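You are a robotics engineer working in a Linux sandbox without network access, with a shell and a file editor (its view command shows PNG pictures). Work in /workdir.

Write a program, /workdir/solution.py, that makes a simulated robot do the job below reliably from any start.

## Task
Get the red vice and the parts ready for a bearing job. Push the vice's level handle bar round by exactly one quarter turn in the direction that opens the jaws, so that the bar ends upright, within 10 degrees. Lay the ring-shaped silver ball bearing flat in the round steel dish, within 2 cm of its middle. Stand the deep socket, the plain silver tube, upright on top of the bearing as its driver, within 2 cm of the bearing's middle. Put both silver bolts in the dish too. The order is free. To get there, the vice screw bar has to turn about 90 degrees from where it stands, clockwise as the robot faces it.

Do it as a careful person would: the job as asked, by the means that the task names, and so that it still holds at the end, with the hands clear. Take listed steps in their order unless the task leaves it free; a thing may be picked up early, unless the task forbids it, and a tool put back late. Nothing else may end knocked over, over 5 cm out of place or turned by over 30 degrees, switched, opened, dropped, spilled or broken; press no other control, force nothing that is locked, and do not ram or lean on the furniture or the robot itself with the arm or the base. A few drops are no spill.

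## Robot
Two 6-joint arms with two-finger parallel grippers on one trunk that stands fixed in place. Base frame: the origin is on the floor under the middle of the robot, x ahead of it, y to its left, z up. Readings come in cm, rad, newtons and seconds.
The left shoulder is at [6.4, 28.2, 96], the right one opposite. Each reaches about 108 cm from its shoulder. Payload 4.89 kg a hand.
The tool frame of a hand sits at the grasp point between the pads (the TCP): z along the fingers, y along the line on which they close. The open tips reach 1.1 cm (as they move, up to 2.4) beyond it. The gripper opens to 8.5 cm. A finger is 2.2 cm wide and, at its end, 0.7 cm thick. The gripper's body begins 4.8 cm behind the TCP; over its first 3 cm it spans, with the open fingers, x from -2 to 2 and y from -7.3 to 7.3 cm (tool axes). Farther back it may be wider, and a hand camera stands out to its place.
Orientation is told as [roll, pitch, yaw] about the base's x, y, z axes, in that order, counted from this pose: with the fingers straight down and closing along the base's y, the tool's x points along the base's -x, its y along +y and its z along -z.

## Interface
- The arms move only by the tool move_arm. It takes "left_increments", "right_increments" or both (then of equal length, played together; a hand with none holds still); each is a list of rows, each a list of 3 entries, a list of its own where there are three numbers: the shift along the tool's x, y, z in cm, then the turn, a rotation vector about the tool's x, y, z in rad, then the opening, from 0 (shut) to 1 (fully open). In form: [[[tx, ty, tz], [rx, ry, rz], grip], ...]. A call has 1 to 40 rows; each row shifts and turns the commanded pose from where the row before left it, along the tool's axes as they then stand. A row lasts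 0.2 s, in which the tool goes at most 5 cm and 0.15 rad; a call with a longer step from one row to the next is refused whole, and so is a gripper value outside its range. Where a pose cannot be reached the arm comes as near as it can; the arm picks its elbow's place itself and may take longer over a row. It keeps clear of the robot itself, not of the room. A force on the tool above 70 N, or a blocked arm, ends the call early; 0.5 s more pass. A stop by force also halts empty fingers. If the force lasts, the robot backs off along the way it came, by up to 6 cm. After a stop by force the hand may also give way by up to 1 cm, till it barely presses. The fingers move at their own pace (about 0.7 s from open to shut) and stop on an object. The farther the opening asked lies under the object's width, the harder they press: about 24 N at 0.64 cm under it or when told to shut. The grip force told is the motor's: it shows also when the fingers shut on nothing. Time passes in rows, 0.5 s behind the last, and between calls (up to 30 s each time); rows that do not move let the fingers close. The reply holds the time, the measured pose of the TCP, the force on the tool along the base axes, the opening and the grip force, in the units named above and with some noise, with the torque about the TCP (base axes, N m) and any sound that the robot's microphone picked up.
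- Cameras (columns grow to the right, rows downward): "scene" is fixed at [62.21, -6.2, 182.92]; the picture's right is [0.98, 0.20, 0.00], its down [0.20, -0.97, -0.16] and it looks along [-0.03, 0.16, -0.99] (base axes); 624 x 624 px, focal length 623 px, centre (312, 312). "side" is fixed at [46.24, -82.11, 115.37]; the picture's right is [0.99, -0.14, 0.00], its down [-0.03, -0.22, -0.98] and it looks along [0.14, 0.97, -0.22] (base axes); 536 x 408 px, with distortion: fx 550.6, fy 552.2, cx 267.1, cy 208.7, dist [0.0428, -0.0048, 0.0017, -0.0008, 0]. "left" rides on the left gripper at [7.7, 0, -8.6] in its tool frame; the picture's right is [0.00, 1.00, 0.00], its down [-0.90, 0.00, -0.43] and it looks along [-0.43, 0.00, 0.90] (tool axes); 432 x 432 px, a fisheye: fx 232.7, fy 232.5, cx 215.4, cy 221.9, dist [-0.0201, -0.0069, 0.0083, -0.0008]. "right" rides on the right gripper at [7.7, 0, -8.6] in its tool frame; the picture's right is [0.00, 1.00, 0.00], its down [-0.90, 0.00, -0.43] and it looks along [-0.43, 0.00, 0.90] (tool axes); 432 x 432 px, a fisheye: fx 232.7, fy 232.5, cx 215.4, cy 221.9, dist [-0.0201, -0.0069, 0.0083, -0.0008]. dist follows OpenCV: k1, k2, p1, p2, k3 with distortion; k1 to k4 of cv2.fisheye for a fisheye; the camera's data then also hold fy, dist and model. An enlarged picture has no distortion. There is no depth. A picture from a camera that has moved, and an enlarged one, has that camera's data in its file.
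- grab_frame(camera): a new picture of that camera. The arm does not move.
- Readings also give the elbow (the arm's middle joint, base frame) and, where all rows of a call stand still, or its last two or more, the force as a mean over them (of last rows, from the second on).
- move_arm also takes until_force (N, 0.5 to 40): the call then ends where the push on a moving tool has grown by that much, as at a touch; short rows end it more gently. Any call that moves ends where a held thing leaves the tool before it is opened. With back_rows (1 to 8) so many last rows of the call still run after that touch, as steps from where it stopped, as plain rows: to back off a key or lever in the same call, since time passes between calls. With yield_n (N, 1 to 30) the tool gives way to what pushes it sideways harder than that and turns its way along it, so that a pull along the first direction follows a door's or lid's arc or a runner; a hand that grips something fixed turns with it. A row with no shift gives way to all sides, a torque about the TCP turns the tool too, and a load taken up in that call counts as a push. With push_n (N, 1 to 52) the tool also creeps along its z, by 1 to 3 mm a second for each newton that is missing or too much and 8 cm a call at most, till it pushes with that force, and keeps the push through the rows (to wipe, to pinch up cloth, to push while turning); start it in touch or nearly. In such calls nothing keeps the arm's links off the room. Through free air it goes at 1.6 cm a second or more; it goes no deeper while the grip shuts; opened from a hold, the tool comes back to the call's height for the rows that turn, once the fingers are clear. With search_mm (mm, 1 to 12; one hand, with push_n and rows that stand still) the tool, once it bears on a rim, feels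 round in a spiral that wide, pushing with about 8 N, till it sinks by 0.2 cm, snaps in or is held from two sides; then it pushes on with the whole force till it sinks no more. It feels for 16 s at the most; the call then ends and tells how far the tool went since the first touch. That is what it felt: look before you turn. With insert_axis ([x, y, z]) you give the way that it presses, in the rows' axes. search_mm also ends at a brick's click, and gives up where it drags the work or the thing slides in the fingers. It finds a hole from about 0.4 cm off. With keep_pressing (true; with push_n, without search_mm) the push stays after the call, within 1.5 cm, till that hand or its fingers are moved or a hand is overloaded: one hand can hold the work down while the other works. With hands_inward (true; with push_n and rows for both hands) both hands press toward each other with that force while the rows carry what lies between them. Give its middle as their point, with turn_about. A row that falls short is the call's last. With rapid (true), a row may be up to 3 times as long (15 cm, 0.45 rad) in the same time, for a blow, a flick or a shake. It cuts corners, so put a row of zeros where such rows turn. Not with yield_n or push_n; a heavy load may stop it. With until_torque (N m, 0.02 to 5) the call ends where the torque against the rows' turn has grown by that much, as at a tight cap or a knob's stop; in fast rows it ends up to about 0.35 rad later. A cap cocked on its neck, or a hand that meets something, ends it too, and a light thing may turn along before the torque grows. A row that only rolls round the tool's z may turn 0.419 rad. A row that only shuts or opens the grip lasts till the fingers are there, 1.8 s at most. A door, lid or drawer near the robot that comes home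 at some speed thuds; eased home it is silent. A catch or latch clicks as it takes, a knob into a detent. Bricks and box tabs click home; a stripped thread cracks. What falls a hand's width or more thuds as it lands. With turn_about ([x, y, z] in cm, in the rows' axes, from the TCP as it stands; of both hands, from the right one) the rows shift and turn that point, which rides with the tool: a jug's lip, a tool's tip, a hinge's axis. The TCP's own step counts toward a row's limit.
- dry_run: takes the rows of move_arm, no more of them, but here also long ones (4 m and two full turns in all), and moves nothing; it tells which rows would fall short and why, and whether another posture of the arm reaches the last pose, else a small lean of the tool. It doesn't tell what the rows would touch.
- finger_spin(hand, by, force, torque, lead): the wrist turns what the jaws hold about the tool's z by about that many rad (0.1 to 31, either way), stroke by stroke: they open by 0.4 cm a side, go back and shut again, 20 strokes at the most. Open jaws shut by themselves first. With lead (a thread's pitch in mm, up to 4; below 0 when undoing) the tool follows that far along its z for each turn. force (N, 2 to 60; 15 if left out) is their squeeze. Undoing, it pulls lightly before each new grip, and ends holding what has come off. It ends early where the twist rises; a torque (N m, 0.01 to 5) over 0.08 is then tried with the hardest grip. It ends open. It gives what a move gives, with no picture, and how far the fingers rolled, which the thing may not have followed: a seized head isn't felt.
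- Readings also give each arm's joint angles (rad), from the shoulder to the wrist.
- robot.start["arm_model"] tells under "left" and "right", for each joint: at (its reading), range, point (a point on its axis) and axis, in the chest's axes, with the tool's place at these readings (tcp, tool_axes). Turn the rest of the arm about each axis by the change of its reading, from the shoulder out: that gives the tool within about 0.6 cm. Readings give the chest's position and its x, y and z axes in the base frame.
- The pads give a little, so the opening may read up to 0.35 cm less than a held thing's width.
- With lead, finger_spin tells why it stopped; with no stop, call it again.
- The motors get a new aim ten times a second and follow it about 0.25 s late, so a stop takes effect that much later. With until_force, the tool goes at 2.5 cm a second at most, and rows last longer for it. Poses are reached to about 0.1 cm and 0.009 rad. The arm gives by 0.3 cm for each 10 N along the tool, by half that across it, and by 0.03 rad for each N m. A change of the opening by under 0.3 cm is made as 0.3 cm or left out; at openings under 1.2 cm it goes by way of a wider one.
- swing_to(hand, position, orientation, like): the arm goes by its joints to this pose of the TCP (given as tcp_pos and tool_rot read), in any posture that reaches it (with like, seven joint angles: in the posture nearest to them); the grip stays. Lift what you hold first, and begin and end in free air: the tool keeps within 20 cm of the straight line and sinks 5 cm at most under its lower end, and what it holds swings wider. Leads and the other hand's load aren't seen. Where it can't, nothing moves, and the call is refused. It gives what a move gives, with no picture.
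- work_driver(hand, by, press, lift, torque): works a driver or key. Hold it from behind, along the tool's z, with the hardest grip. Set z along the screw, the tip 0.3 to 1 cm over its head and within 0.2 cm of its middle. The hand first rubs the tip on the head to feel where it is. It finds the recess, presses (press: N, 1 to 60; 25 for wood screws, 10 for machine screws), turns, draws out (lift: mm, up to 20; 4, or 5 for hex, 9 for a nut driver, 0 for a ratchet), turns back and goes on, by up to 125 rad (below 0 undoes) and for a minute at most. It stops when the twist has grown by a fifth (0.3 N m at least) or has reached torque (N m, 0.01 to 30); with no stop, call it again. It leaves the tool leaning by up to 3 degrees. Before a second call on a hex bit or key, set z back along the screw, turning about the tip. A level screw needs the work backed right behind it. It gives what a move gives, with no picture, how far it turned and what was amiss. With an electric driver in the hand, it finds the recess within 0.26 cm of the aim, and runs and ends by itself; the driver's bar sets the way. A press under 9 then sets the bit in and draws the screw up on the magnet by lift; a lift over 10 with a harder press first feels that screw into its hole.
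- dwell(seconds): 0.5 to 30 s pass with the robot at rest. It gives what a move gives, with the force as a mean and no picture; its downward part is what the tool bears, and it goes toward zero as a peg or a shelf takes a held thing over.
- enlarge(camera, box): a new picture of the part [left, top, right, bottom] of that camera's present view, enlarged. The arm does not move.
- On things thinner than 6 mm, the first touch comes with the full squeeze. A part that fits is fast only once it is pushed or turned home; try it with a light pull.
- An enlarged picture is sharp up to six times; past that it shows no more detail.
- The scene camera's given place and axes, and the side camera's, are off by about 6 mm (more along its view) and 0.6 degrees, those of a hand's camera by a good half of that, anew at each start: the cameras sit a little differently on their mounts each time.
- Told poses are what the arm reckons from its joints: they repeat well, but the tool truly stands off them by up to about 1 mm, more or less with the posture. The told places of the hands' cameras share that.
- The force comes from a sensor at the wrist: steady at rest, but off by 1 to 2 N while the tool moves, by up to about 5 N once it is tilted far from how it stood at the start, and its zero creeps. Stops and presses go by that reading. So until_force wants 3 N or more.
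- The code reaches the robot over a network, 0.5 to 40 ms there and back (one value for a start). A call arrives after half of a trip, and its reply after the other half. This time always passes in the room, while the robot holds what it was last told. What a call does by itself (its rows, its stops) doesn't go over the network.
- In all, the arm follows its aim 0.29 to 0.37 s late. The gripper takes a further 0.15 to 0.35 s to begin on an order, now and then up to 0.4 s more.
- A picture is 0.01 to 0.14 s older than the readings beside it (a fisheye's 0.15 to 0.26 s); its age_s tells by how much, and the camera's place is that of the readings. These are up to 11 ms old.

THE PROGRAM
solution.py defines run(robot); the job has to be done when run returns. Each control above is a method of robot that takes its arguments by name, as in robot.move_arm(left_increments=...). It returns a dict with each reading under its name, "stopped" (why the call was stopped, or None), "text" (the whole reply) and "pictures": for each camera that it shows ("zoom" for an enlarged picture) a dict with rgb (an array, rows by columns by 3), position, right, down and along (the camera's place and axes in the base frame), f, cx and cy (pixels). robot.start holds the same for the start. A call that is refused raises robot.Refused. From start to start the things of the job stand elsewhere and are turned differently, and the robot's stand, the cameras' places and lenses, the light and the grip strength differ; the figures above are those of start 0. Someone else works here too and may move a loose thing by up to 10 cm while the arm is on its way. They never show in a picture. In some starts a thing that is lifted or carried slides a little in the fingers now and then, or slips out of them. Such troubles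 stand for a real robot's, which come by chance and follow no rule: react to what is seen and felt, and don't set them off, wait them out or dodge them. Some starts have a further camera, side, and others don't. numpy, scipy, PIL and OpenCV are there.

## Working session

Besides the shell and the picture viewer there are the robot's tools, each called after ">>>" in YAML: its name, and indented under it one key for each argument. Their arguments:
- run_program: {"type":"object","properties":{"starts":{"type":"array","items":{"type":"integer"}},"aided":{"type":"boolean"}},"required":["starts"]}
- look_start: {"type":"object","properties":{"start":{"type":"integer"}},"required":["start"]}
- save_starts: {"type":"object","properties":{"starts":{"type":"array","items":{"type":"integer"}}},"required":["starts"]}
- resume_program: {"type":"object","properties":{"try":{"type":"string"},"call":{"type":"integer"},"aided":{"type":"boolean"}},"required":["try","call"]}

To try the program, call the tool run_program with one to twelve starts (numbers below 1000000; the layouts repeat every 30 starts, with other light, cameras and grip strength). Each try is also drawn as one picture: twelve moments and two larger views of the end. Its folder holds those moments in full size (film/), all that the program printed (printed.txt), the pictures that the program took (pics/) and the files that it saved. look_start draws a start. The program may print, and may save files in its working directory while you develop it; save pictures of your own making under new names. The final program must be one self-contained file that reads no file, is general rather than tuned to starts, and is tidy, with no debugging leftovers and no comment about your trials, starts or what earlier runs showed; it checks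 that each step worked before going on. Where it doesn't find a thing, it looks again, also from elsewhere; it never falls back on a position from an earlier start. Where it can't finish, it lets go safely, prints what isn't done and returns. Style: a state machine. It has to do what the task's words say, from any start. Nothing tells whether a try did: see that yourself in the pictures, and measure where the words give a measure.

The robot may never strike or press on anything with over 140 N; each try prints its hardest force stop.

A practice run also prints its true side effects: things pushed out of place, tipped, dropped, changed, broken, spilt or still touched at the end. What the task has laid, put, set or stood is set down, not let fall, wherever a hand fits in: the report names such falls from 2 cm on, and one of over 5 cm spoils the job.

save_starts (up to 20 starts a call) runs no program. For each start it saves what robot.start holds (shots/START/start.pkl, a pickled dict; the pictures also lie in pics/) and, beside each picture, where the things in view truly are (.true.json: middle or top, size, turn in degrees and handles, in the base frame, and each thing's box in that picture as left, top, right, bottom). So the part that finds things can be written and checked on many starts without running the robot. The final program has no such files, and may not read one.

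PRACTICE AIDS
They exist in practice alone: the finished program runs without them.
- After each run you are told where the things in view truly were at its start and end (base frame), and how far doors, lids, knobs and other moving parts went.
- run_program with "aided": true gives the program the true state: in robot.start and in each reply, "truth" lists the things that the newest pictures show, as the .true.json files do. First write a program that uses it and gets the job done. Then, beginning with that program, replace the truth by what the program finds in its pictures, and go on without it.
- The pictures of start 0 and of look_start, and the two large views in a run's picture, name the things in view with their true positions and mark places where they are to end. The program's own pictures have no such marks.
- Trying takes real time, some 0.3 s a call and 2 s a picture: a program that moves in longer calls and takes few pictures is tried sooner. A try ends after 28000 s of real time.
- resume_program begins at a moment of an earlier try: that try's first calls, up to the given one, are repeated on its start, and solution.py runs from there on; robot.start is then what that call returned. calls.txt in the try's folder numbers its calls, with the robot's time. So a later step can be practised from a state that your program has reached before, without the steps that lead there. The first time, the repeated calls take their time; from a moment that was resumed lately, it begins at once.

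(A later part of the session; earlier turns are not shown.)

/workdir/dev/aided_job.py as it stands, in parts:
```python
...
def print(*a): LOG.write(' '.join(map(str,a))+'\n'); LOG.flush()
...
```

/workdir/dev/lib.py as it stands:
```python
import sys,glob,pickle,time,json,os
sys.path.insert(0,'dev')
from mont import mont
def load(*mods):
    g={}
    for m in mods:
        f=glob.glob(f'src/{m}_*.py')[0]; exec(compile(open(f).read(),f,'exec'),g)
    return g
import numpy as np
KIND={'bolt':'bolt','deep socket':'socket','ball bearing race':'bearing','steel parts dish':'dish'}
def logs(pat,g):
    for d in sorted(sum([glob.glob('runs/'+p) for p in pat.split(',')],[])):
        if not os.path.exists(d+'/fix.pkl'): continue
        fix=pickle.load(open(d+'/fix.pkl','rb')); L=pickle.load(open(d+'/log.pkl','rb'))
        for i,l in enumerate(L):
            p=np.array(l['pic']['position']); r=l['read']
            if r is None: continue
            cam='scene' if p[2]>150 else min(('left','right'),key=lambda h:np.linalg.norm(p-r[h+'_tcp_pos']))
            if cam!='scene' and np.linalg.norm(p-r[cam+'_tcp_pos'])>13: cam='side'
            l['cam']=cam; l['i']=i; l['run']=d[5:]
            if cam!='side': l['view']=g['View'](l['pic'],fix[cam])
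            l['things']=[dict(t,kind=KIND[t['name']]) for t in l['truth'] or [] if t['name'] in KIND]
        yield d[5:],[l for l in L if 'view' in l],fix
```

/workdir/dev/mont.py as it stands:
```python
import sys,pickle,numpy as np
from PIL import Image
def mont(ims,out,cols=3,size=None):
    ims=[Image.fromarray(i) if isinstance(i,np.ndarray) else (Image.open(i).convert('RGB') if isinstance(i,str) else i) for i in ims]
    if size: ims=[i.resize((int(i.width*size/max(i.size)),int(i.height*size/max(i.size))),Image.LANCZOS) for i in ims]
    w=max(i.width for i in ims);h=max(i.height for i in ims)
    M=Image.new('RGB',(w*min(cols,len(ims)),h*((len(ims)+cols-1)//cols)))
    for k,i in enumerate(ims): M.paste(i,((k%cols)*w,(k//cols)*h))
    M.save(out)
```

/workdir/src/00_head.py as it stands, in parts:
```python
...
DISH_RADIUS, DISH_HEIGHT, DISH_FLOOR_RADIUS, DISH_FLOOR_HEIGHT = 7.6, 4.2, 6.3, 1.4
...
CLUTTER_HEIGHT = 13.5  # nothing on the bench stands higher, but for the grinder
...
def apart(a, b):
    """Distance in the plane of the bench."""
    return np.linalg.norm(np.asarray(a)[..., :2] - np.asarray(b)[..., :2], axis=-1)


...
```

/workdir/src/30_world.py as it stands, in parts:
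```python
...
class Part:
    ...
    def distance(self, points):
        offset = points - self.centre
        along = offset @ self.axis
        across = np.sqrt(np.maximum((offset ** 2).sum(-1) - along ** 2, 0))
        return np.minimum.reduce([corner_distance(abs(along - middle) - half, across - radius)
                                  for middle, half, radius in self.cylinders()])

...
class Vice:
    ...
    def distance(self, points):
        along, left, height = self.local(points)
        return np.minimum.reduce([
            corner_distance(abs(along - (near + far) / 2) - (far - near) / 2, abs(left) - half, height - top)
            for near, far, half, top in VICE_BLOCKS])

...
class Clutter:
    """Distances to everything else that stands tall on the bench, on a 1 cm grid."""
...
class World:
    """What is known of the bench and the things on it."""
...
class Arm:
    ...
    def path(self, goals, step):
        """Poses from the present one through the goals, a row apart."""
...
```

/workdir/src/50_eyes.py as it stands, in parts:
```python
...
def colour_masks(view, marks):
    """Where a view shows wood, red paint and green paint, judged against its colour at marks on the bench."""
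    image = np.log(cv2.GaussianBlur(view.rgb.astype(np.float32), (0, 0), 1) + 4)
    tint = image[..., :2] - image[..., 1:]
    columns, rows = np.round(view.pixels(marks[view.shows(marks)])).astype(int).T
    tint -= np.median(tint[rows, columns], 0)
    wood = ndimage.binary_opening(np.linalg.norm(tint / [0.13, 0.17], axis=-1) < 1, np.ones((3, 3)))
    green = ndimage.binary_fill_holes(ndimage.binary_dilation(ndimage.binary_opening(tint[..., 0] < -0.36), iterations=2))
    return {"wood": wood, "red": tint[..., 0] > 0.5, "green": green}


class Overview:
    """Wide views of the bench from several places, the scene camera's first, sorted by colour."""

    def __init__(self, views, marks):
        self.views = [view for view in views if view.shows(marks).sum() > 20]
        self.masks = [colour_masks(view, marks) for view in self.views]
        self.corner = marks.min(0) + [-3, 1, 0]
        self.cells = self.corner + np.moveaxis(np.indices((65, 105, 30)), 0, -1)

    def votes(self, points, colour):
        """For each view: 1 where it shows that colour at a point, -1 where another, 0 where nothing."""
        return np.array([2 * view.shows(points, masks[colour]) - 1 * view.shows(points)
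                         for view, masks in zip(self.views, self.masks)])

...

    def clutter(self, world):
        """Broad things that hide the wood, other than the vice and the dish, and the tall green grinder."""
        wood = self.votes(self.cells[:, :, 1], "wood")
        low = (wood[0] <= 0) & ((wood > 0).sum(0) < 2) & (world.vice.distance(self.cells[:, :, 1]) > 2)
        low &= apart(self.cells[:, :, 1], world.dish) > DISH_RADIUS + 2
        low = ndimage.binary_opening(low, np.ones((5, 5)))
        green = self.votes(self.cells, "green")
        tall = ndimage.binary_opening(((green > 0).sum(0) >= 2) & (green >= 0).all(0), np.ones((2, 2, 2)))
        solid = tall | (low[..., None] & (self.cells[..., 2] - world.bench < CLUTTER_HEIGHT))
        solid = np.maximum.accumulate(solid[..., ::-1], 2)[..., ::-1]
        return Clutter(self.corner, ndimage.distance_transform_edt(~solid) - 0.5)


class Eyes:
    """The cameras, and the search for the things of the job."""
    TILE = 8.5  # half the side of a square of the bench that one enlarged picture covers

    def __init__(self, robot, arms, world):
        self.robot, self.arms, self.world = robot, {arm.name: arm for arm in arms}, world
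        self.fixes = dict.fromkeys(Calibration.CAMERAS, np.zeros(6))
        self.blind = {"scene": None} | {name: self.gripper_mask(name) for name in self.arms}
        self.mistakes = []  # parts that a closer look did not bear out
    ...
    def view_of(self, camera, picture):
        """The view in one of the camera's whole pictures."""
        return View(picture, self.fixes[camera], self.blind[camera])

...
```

View /tmp/c.png

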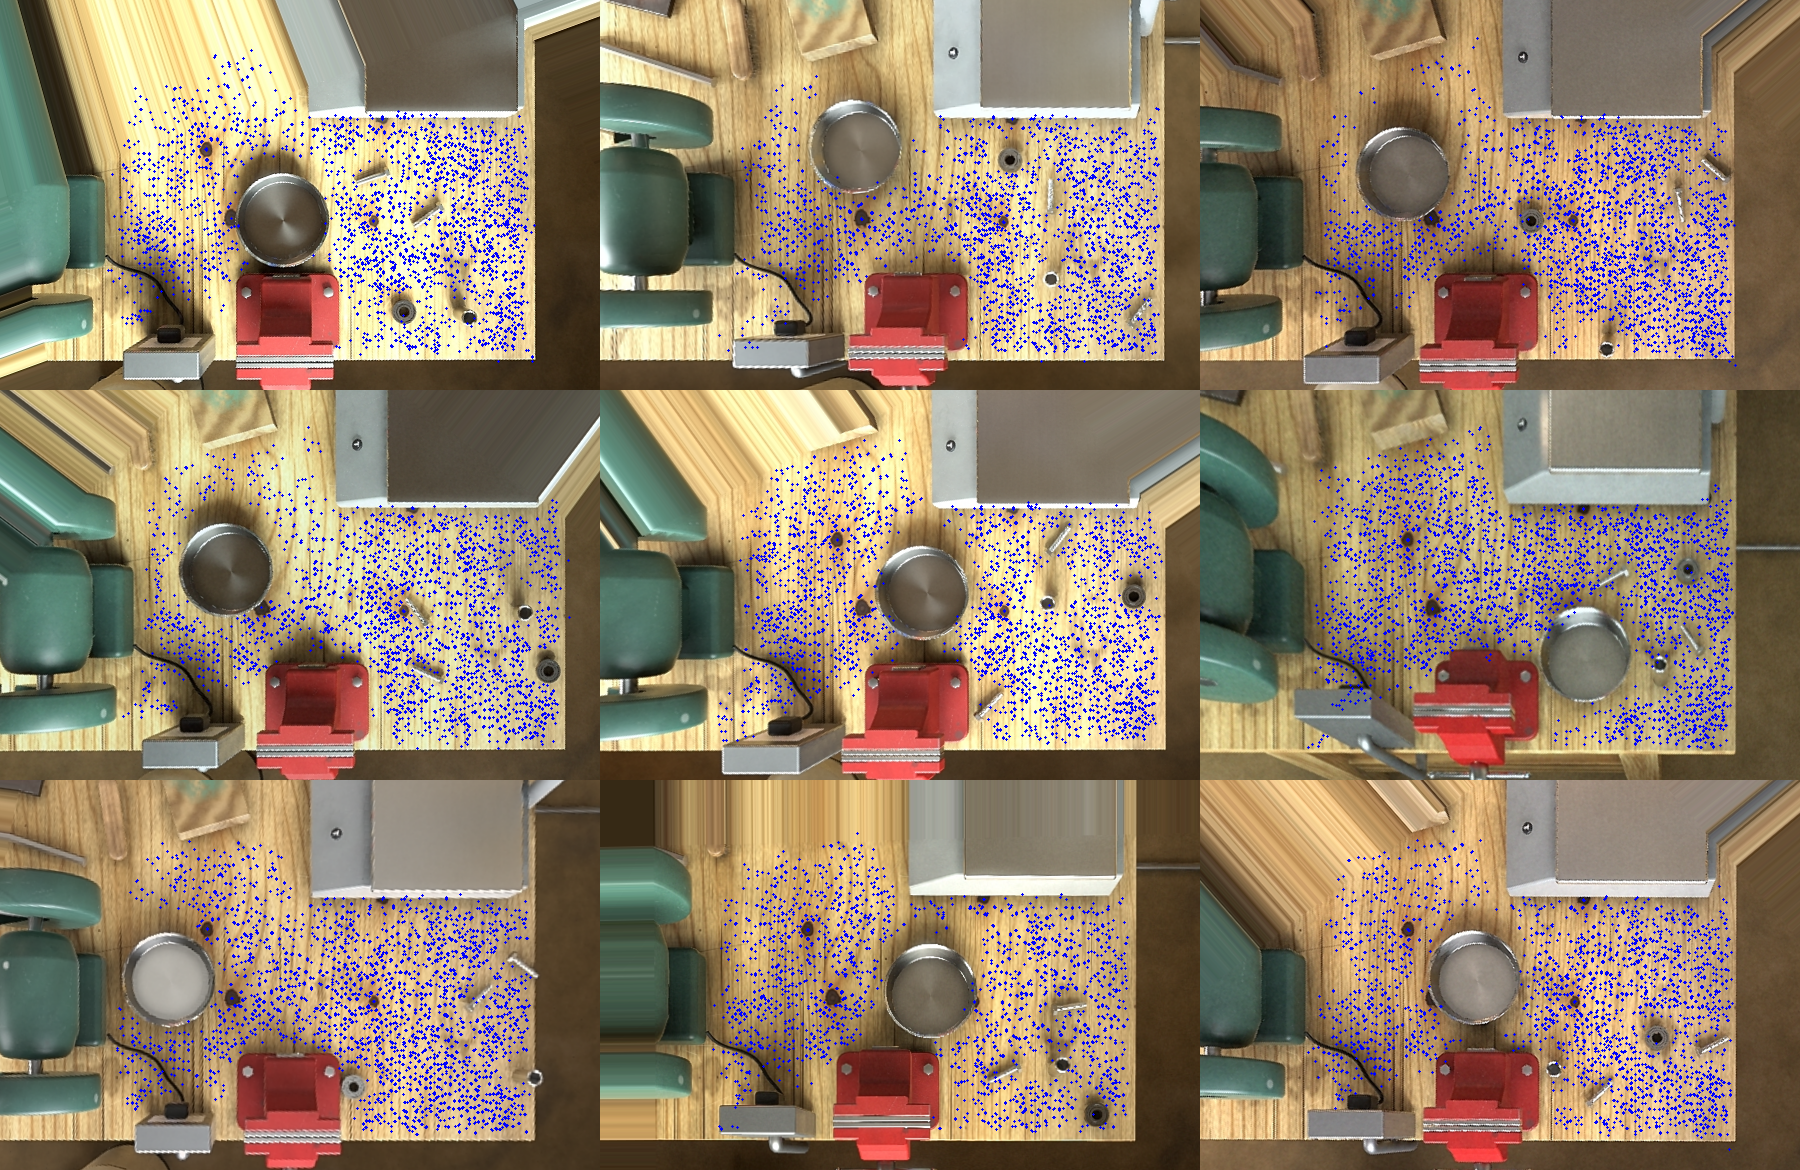

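View /tmp/l.png

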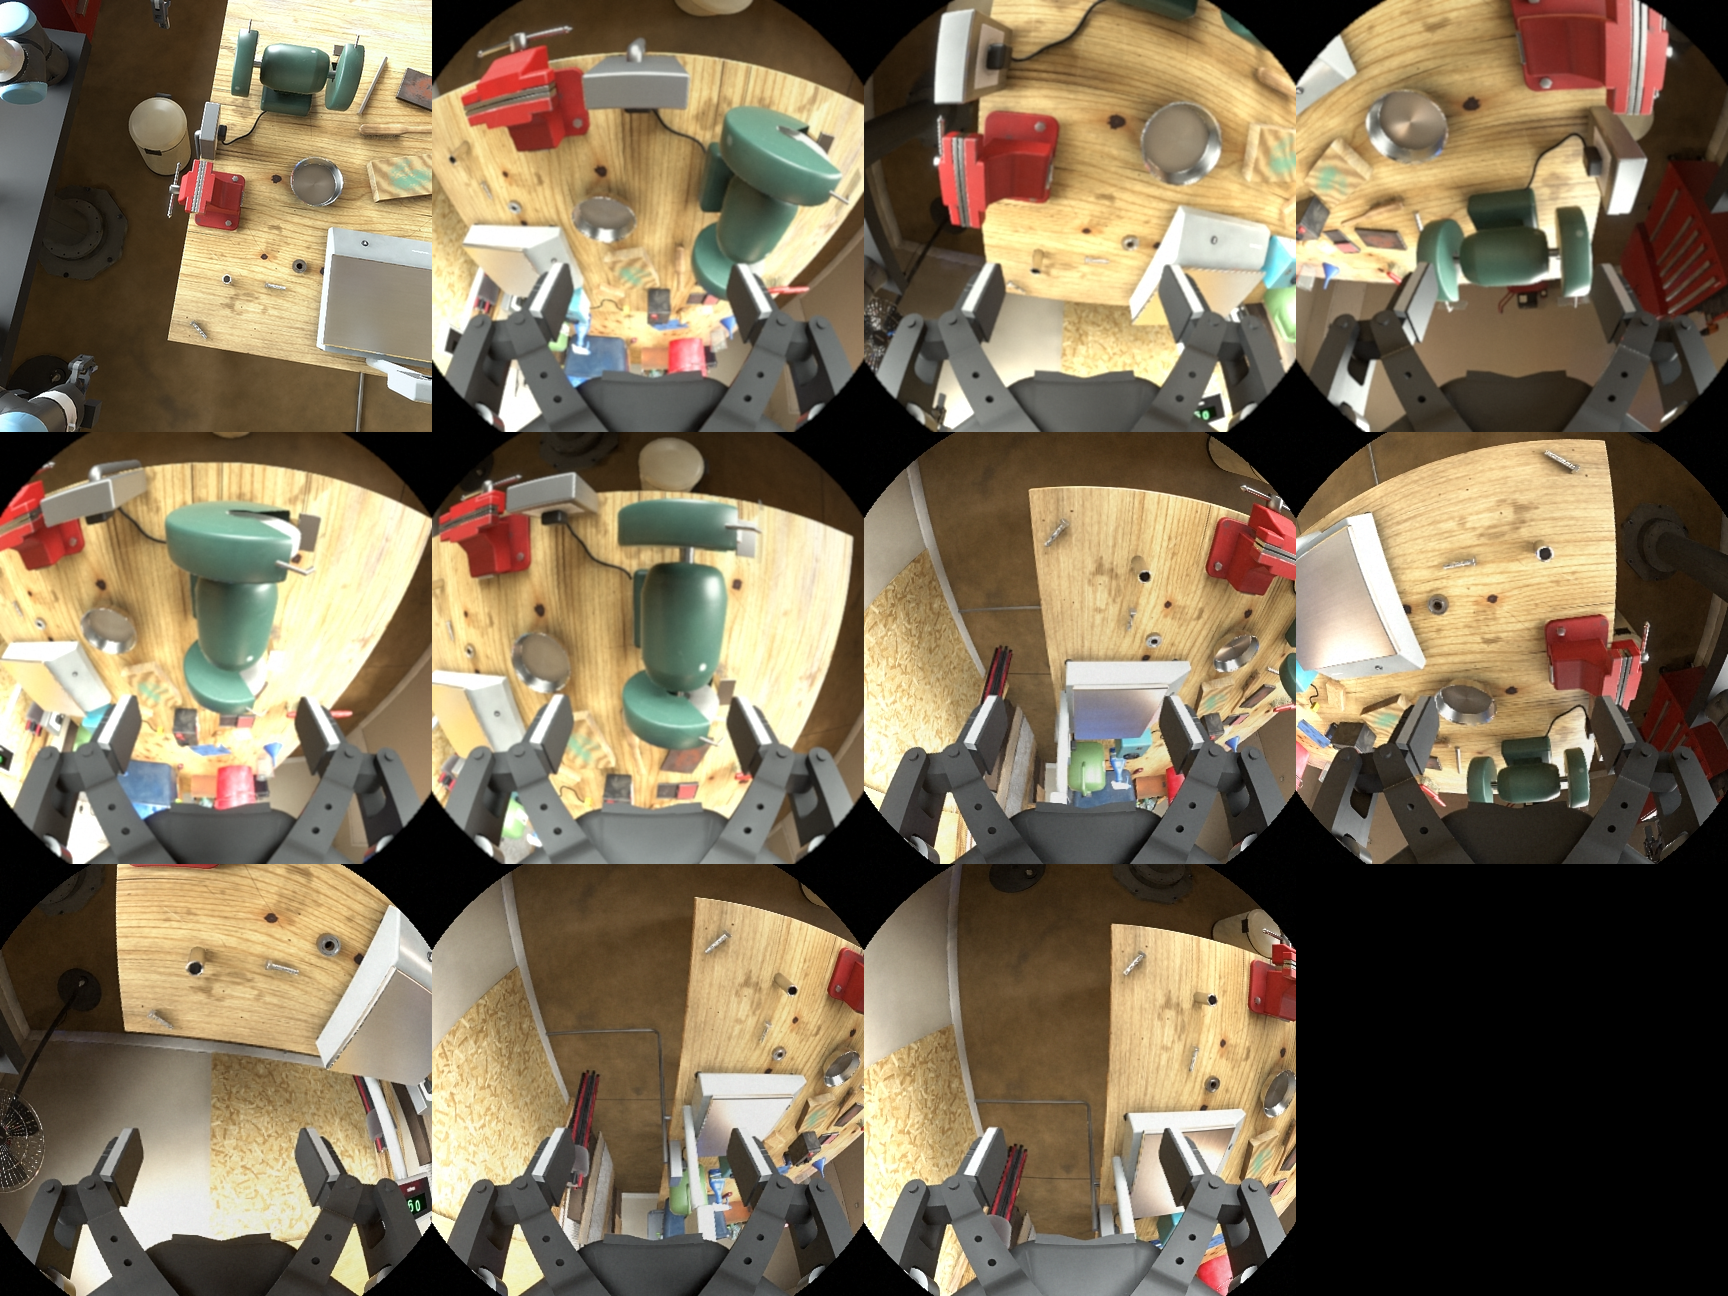

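```bash
cd /workdir; cat > dev/t20.py <<'E'
import sys; sys.path.insert(0,'dev')
from lib import *
import cv2
from scipy import ndimage
from scipy.spatial import KDTree
g=load('00','10','30','50'); globals().update(g)
ims=[]
for s in range(30,40):
    r=f'010_start{s}'
    W=pickle.load(open(f'runs/{r}/world.pkl','rb')); P=pickle.load(open(f'runs/{r}/pics.pkl','rb'))
    tr={t['name']:t for p in P[::-1] for t in p['truth'] or []}
    vy=tr['vice screw bar']['centre'][1]; dish=np.array(tr['steel parts dish']['centre']); vice=Vice(np.array([54.8,vy,84.6]),0.)
    class R: start=pickle.load(open(f'shots/{s-30}/start.pkl','rb'))
    class A:
        def __init__(s,n): s.name=n
    E=Eyes(R,[A('left'),A('right')],None); E.fixes=W['fixes']
    shots=[sh for i,sh in enumerate(W['shots']) if i not in (5,9,10)]
    ov=Overview([E.view_of(*sh) for sh in shots],W['marks'])
    cells=ov.cells
    wood=ov.votes(cells,'wood'); yes=(wood>0).sum(0); no=(wood<0).sum(0)
    known=(vice.distance(cells)<2)|((apart(cells,dish)<DISH_RADIUS+1.5))
    gap=KDTree(W['marks'][:,:2]).query(cells[:,:,0,:2])[0]
    unk=ndimage.distance_transform_edt((gap<3.5)|known[:,:,0])<3.0
    def show(solid):
        H=(solid*(np.arange(solid.shape[2])+1)).max(2)
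        im=cv2.applyColorMap((H*8).astype(np.uint8),cv2.COLORMAP_TURBO)[...,::-1]
        im=cv2.resize(np.ascontiguousarray(im[::-1,::-1]),None,fx=4,fy=4,interpolation=0)
        def px(x,y): return int((ov.corner[1]+104.5-y)*4),int((ov.corner[0]+64.5-x)*4)
        for a,b in (((100.5,vy-39.5),(125,vy-3.5)),((59,vy+10),(63,vy+25)),((67,vy+27.5),(99,vy+48.5))): cv2.rectangle(im,px(*a),px(*b),(255,255,255),1)
        cv2.circle(im,px(*dish[:2]),30,(255,255,255),1)
        return im
    lowz=cells[...,2]<80+13.5
    s1=ndimage.binary_opening((no>=3)&(yes<=1)&~known&lowz,np.ones((2,2,2)))
    s2=ndimage.binary_opening((no>=3)&(yes<=0.3*(yes+no))&~known&lowz,np.ones((3,3,3)))
    s3=(unk&~known[:,:,0])[...,None]&(cells[...,2]<85+10*(yes<=no/2)[:,:,1:2])
    ims+=[show(s1),show(s2),show(s3)]
mont(ims[:15],'/tmp/c.png',3); mont(ims[15:],'/tmp/l.png',3)
E
time python dev/t20.py
```

```text
real	0m15.382s
user	0m11.179s
sys	0m0.589s
```

View /tmp/c.png

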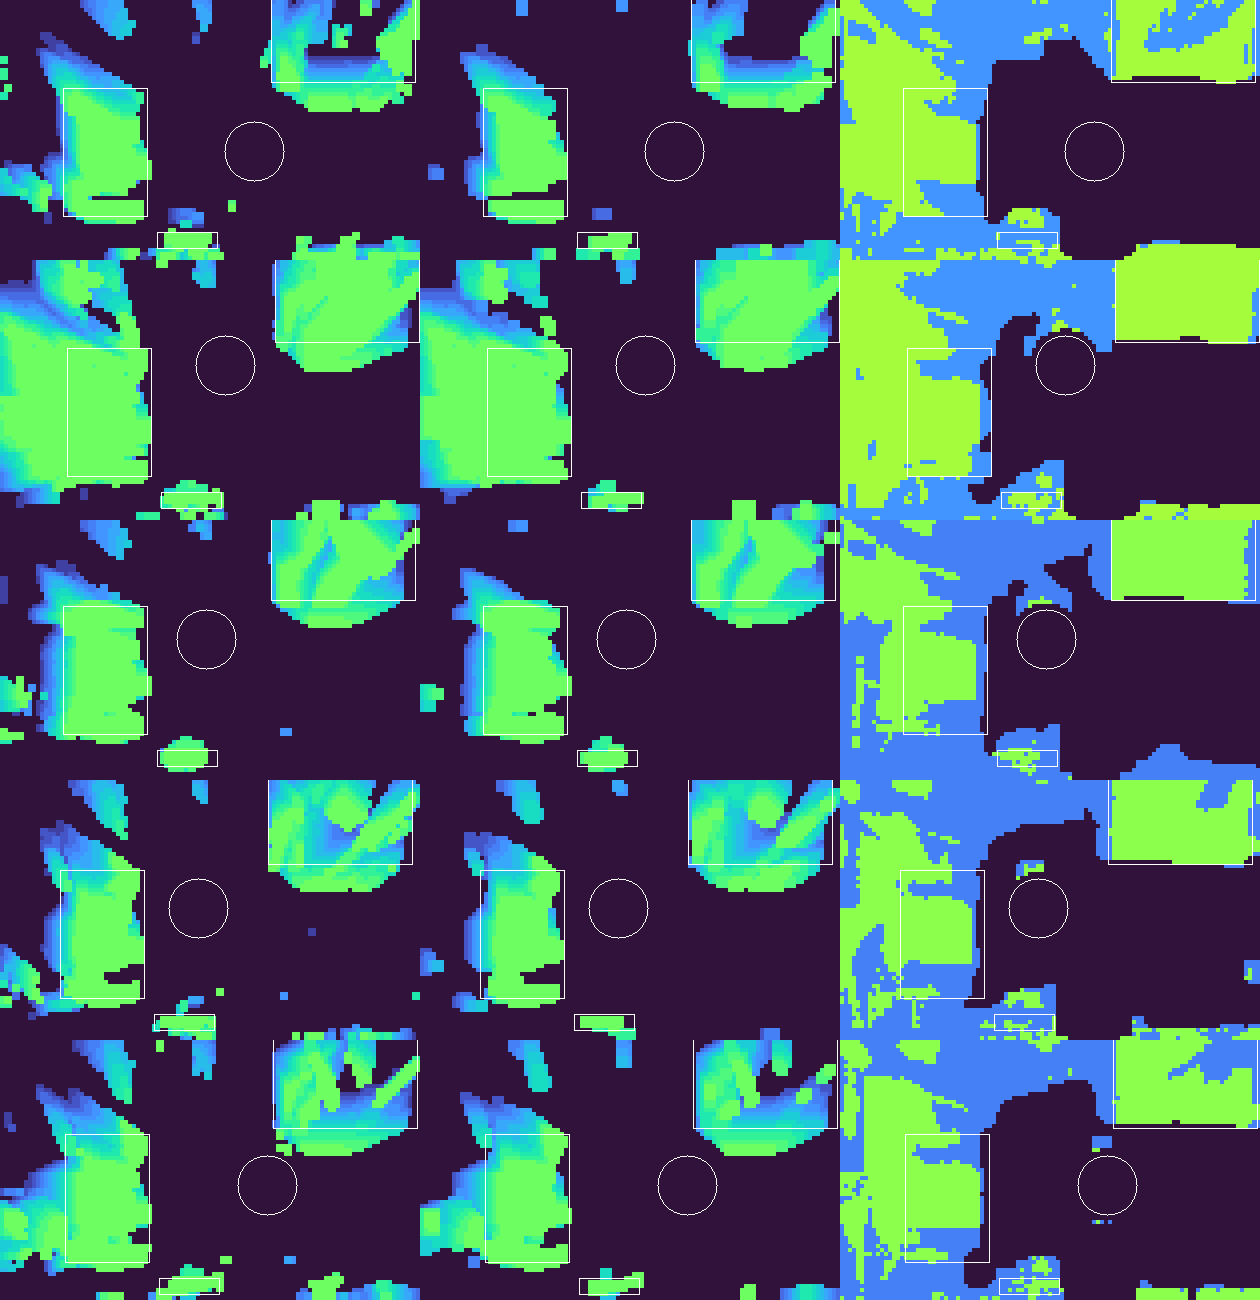

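```bash
cd /workdir; python - <<'E'
s=open('src/50_eyes.py').read()
a=s.index('    def clutter(self, world):'); b=s.index('class Eyes:')
s=s[:a]+'''    def clutter(self, world):
        """Whatever else stands on the bench: things that hide the wood and its grain, and the tall green grinder."""
        cells, floor = self.cells, self.cells[:, :, 0]
        known = (world.vice.distance(cells) < 2) | (apart(cells, world.dish) < DISH_RADIUS + 1.5)
        near_grain = KDTree(self.marks).query(floor)[0] < 3.5
        no_grain = ndimage.distance_transform_edt(near_grain | known[:, :, 0]) < 4
        wood, green = self.votes(cells, "wood"), self.votes(cells, "green")
        low = cells[..., 2] - world.bench < CLUTTER_HEIGHT
        hidden = low & ~known & ((wood < 0).sum(0) >= np.maximum(3, 2.3 * (wood > 0).sum(0)))
        labels, _ = ndimage.label(ndimage.binary_opening(hidden, np.ones((3, 3, 3))).any(2) & no_grain)
        footprints = np.isin(labels, labels[floor[..., 0] > self.marks[:, 0].min() + 2]) & (labels > 0)
        tall = ndimage.binary_opening(((green > 0).sum(0) >= 3) & (green >= 0).all(0), np.ones((2, 2, 2)))
        solid = np.maximum.accumulate((tall | (low & footprints[..., None]))[..., ::-1], 2)[..., ::-1]
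        return Clutter(self.corner, ndimage.distance_transform_edt(~solid) - 0.5)


'''+s[b:]
s=s.replace('''        self.corner = marks.min(0) + [-3, 1, 0]
''','''        self.marks, self.corner = marks, marks.min(0) + [-3, 1, 0]
''')
open('src/50_eyes.py','w').write(s)
E
cat > dev/t21.py <<'E'
import sys; sys.path.insert(0,'dev')
from lib import *
import cv2
g=load('00','10','30','50'); globals().update(g)
ims=[]
for r in sorted(glob.glob('runs/'+sys.argv[1])):
    s=int(r.split('start')[1])
    W=pickle.load(open(f'{r}/world.pkl','rb')); P=pickle.load(open(f'{r}/pics.pkl','rb'))
    tr={t['name']:t for p in P[::-1] for t in p['truth'] or []}
    vy=tr['vice screw bar']['centre'][1]; dish=np.array(tr['steel parts dish']['centre']); vice=Vice(np.array([54.8,vy,84.6]),0.)
    class R: start=pickle.load(open(f'shots/{s%10}/start.pkl','rb'))
    class A:
        def __init__(s,n): s.name=n
    E=Eyes(R,[A('left'),A('right')],None); E.fixes=W['fixes']
    shots=[sh for i,sh in enumerate(W['shots']) if i not in eval(sys.argv[2])]
    ov=Overview([E.view_of(*sh) for sh in shots],W['marks'])
    w=World(); w.vice=vice; w.dish=dish; w.bench=80
    t=time.process_time(); solid=ov.clutter(w).distances<0
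    H=(solid*(np.arange(solid.shape[2])+1)).max(2)
    im=cv2.applyColorMap((H*8).astype(np.uint8),cv2.COLORMAP_TURBO)[...,::-1]
    im=cv2.resize(np.ascontiguousarray(im[::-1,::-1]),None,fx=4,fy=4,interpolation=0)
    def px(x,y): return int((ov.corner[1]+104.5-y)*4),int((ov.corner[0]+64.5-x)*4)
    for a,b in (((100.5,vy-39.5),(125,vy-3.5)),((59,vy+10),(63,vy+25)),((67,vy+27.5),(99,vy+48.5))): cv2.rectangle(im,px(*a),px(*b),(255,255,255),1)
    cv2.circle(im,px(*dish[:2]),30,(255,255,255),1)
    cv2.putText(im,str(s),(380,250),0,.6,(255,255,255))
    ims.append(im); print(s,'wheel top',H[int(69.5-ov.corner[0])].max(),'motor',H[int(83-ov.corner[0])].max(),'far',H[int(96.5-ov.corner[0]),45:].max(),'%.1fs'%(time.process_time()-t))
mont(ims,'/tmp/c.png',3)
E
python dev/t21.py '010_*' '(5,10)'
```

```text
30 wheel top 24 motor 22 far 14 1.3s
31 wheel top 23 motor 22 far 20 0.9s
32 wheel top 24 motor 22 far 23 1.0s
33 wheel top 24 motor 22 far 19 1.0s
34 wheel top 23 motor 21 far 17 1.0s
35 wheel top 23 motor 22 far 23 1.2s
36 wheel top 24 motor 22 far 23 1.0s
37 wheel top 23 motor 22 far 15 1.0s
38 wheel top 23 motor 21 far 14 1.0s
39 wheel top 21 motor 20 far 14 0.9s
```

View /tmp/c.png

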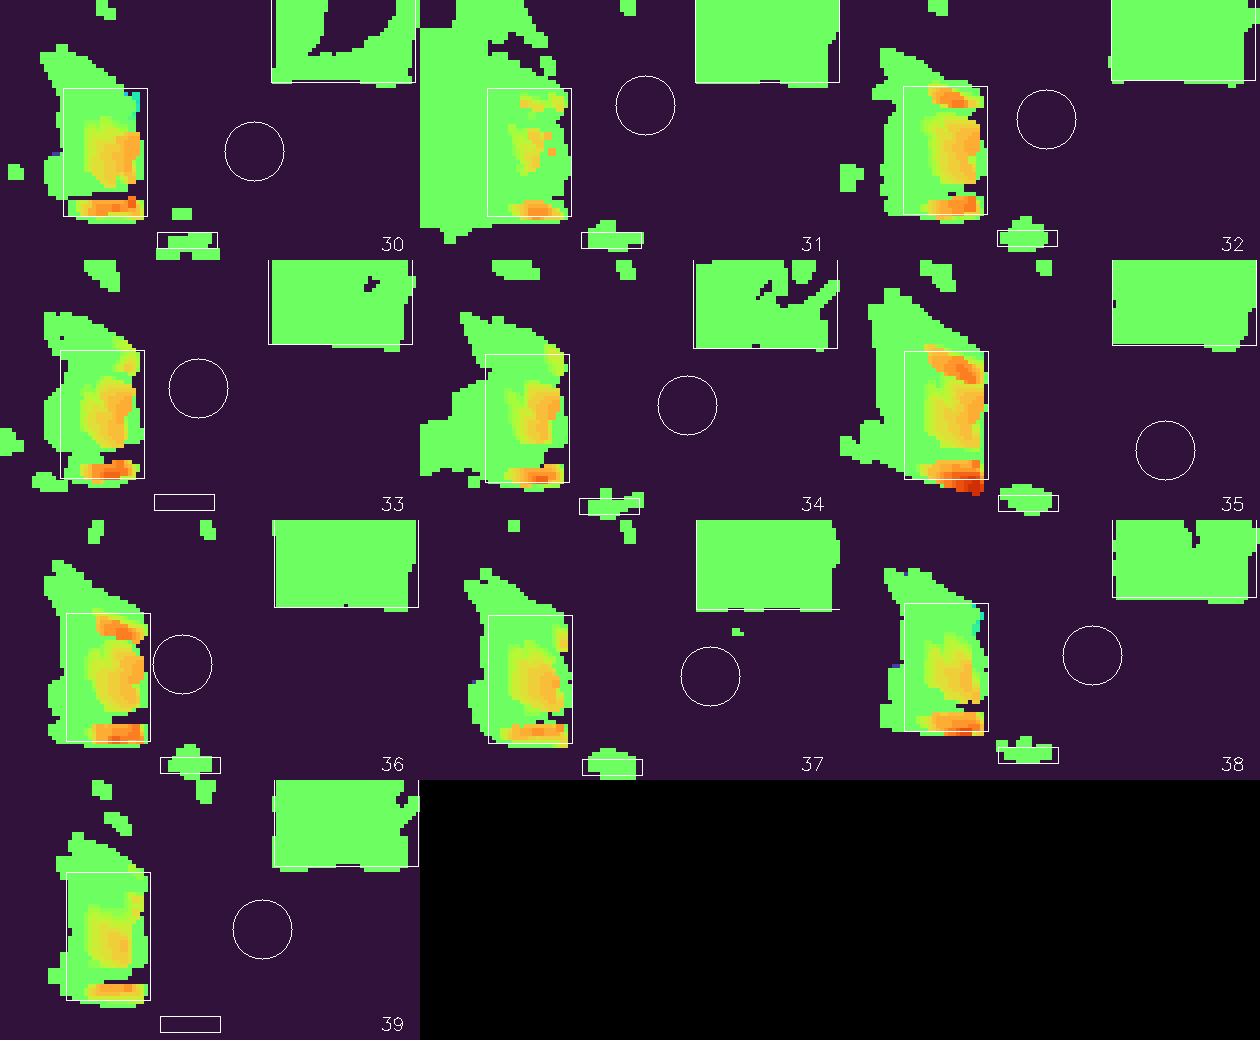

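```bash
cd /workdir; python - <<'E'
s=open('src/50_eyes.py').read()
a=s.index('    def clutter(self, world):'); b=s.index('class Eyes:')
s=s[:a]+'''    def clutter(self, world):
        """Whatever else stands on the bench: where no grain was seen, and as high as it hides the wood."""
        cells = self.cells
        known = (world.vice.distance(cells) < 2) | (apart(cells, world.dish) < DISH_RADIUS + 1.5)
        near_grain = KDTree(self.marks).query(cells[:, :, 0])[0] < 3.5
        no_grain = ndimage.distance_transform_edt(near_grain | known[:, :, 0]) < 4.5
        wood = self.votes(cells, "wood")
        hidden = (wood < 0).sum(0) >= np.maximum(2, RATIO * (wood > 0).sum(0))
        solid = ndimage.binary_opening(hidden & ~known & no_grain[..., None], np.ones((2, 4, 3)))
        labels, _ = ndimage.label(solid)
        solid &= np.isin(labels, labels[:, :, :10])
        solid[:, :, CLUTTER_HEIGHT] |= solid.any(2)
        solid = np.maximum.accumulate(solid[..., ::-1], 2)[..., ::-1]
        return Clutter(self.corner, ndimage.distance_transform_edt(~solid) - 0.5)


'''+s[b:]
s=s.replace('''    wood = ndimage.binary_opening(np.linalg.norm(tint / [0.13, 0.17], axis=-1) < 1, np.ones((3, 3)))
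    green = ndimage.binary_fill_holes(ndimage.binary_dilation(ndimage.binary_opening(tint[..., 0] < -0.36), iterations=2))
    return {"wood": wood, "red": tint[..., 0] > 0.5, "green": green}
''','''    brown = (tint[..., 0] > -0.13) & (tint[..., 0] < 0.35) & (tint[..., 1] > -0.15)
    return {"wood": ndimage.binary_opening(brown, np.ones((3, 3))), "red": tint[..., 0] > 0.5}
''')
s=s.replace("class Overview:","RATIO=3.1\nCLUTTER_HEIGHT=9\nclass Overview:")
open('src/50_eyes.py','w').write(s)
E
python dev/t21.py '010_*' '(5,10)'
```

```text
30 wheel top 25 motor 21 far 27 0.6s
31 wheel top 25 motor 22 far 27 0.5s
32 wheel top 25 motor 29 far 26 0.5s
33 wheel top 25 motor 28 far 19 0.5s
34 wheel top 25 motor 21 far 23 0.5s
35 wheel top 24 motor 28 far 25 0.5s
36 wheel top 25 motor 30 far 26 0.6s
37 wheel top 24 motor 29 far 26 0.5s
38 wheel top 24 motor 29 far 26 0.6s
39 wheel top 25 motor 29 far 21 0.5s
```

View /tmp/c.png

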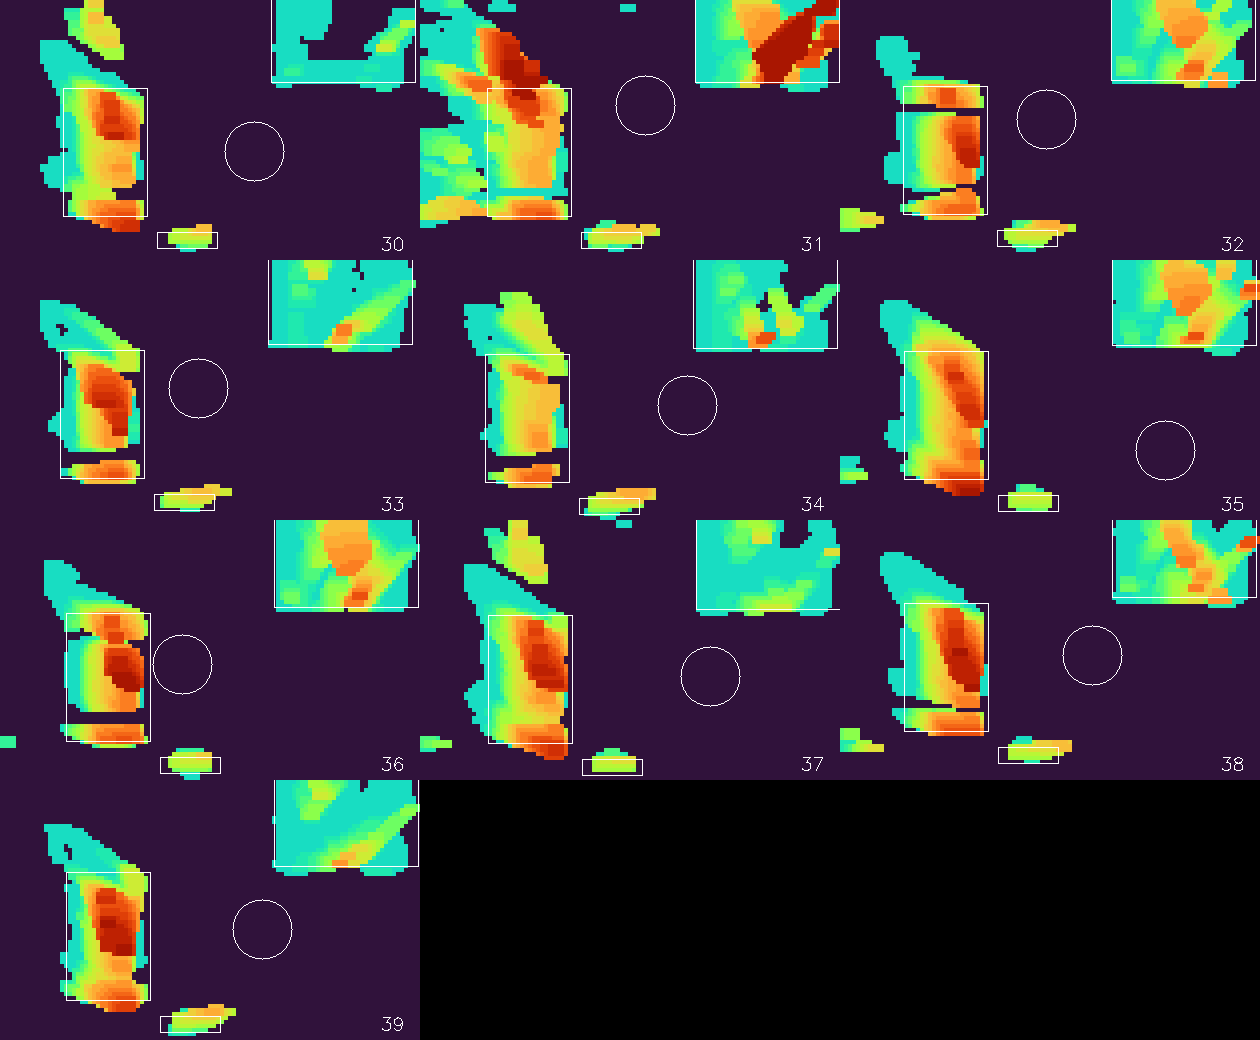

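```bash
cd /workdir; python - <<'E'
s=open('src/50_eyes.py').read()
s=s.replace('''        hidden = (wood < 0).sum(0) >= np.maximum(2, RATIO * (wood > 0).sum(0))
''','''        seen, low = (wood > 0).sum(0), cells[..., 2] - world.bench < 14
        hidden = ((wood < 0).sum(0) >= np.maximum(2, RATIO * seen)) & (low | (seen < NS))
''').replace("RATIO=3.1","import os;RATIO=3.1;NS=int(os.environ.get('NS',2))")
open('src/50_eyes.py','w').write(s)
E
python dev/t21.py '010_*' '(10,)'; NS=1 python dev/t21.py '010_*' '(10,)'; cp /tmp/c.png /tmp/l.png;  NS=1 python dev/t21.py '010_*' '(5,10,)'
```

```text
30 wheel top 25 motor 22 far 26 0.7s
31 wheel top 27 motor 23 far 27 0.5s
32 wheel top 29 motor 29 far 26 0.5s
33 wheel top 26 motor 27 far 24 0.5s
34 wheel top 25 motor 21 far 24 0.5s
35 wheel top 26 motor 26 far 25 0.4s
36 wheel top 30 motor 30 far 26 0.6s
37 wheel top 24 motor 30 far 26 0.5s
38 wheel top 30 motor 29 far 26 0.5s
39 wheel top 25 motor 30 far 26 0.5s
30 wheel top 25 motor 21 far 26 0.6s
31 wheel top 25 motor 21 far 27 0.5s
32 wheel top 25 motor 29 far 26 0.5s
33 wheel top 25 motor 27 far 24 0.5s
34 wheel top 25 motor 21 far 24 0.5s
35 wheel top 24 motor 24 far 25 0.5s
36 wheel top 25 motor 30 far 26 0.5s
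37 wheel top 24 motor 30 far 26 0.5s
38 wheel top 24 motor 29 far 26 0.5s
39 wheel top 25 motor 30 far 26 0.5s
30 wheel top 25 motor 21 far 27 0.6s
31 wheel top 25 motor 22 far 27 0.4s
32 wheel top 25 motor 29 far 26 0.4s
33 wheel top 25 motor 28 far 19 0.4s
34 wheel top 25 motor 21 far 23 0.4s
35 wheel top 24 motor 28 far 25 0.4s
36 wheel top 25 motor 30 far 26 0.4s
37 wheel top 24 motor 29 far 26 0.4s
38 wheel top 24 motor 29 far 26 0.4s
39 wheel top 25 motor 29 far 21 0.4s
```

View /tmp/c.png

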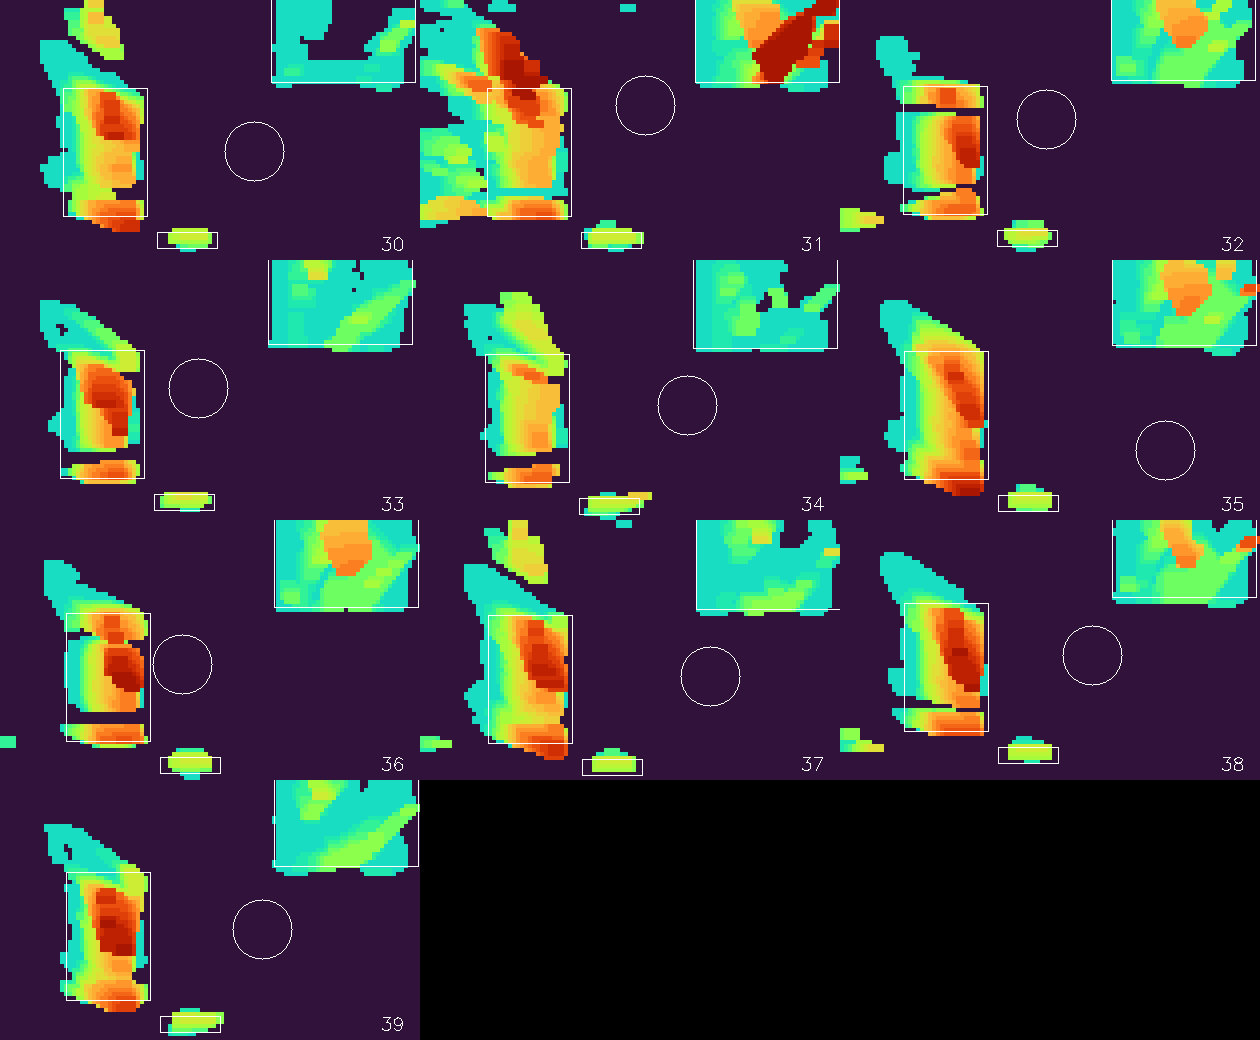

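```bash
cd /workdir; python - <<'E'
s=open('src/50_eyes.py').read()
s=s.replace('''& (low | (seen < NS))
''','''& (low | ((seen < 2) & ((self.votes(cells, "green") < 0).sum(0) < NS)))
''')
s=s.replace('''    return {"wood": ndimage.binary_opening(brown, np.ones((3, 3))), "red": tint[..., 0] > 0.5}
''','''    green = ndimage.binary_dilation(ndimage.binary_opening(tint[..., 0] < -0.25), iterations=2)
    return {"wood": ndimage.binary_opening(brown, np.ones((3, 3))), "red": tint[..., 0] > 0.5,
            "green": ndimage.binary_fill_holes(green)}
''')
open('src/50_eyes.py','w').write(s)
E
NS=2 python dev/t21.py '010_*' '(5,9,10,)';  NS=1 python dev/t21.py '010_*' '(5,9,10,)'
```

```text
30 wheel top 25 motor 21 far 24 1.0s
31 wheel top 25 motor 22 far 24 0.7s
32 wheel top 25 motor 29 far 24 0.7s
33 wheel top 25 motor 28 far 19 0.7s
34 wheel top 25 motor 21 far 23 0.8s
35 wheel top 24 motor 26 far 23 0.7s
36 wheel top 25 motor 30 far 23 0.8s
37 wheel top 24 motor 29 far 23 0.8s
38 wheel top 24 motor 29 far 23 0.8s
39 wheel top 25 motor 29 far 21 0.8s
30 wheel top 25 motor 21 far 23 1.1s
31 wheel top 24 motor 20 far 23 0.8s
32 wheel top 24 motor 21 far 23 0.8s
33 wheel top 24 motor 21 far 18 0.8s
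34 wheel top 24 motor 21 far 22 0.8s
35 wheel top 24 motor 21 far 23 0.9s
36 wheel top 24 motor 22 far 23 0.9s
37 wheel top 24 motor 21 far 23 0.8s
38 wheel top 23 motor 21 far 23 0.8s
39 wheel top 24 motor 21 far 18 0.9s
```

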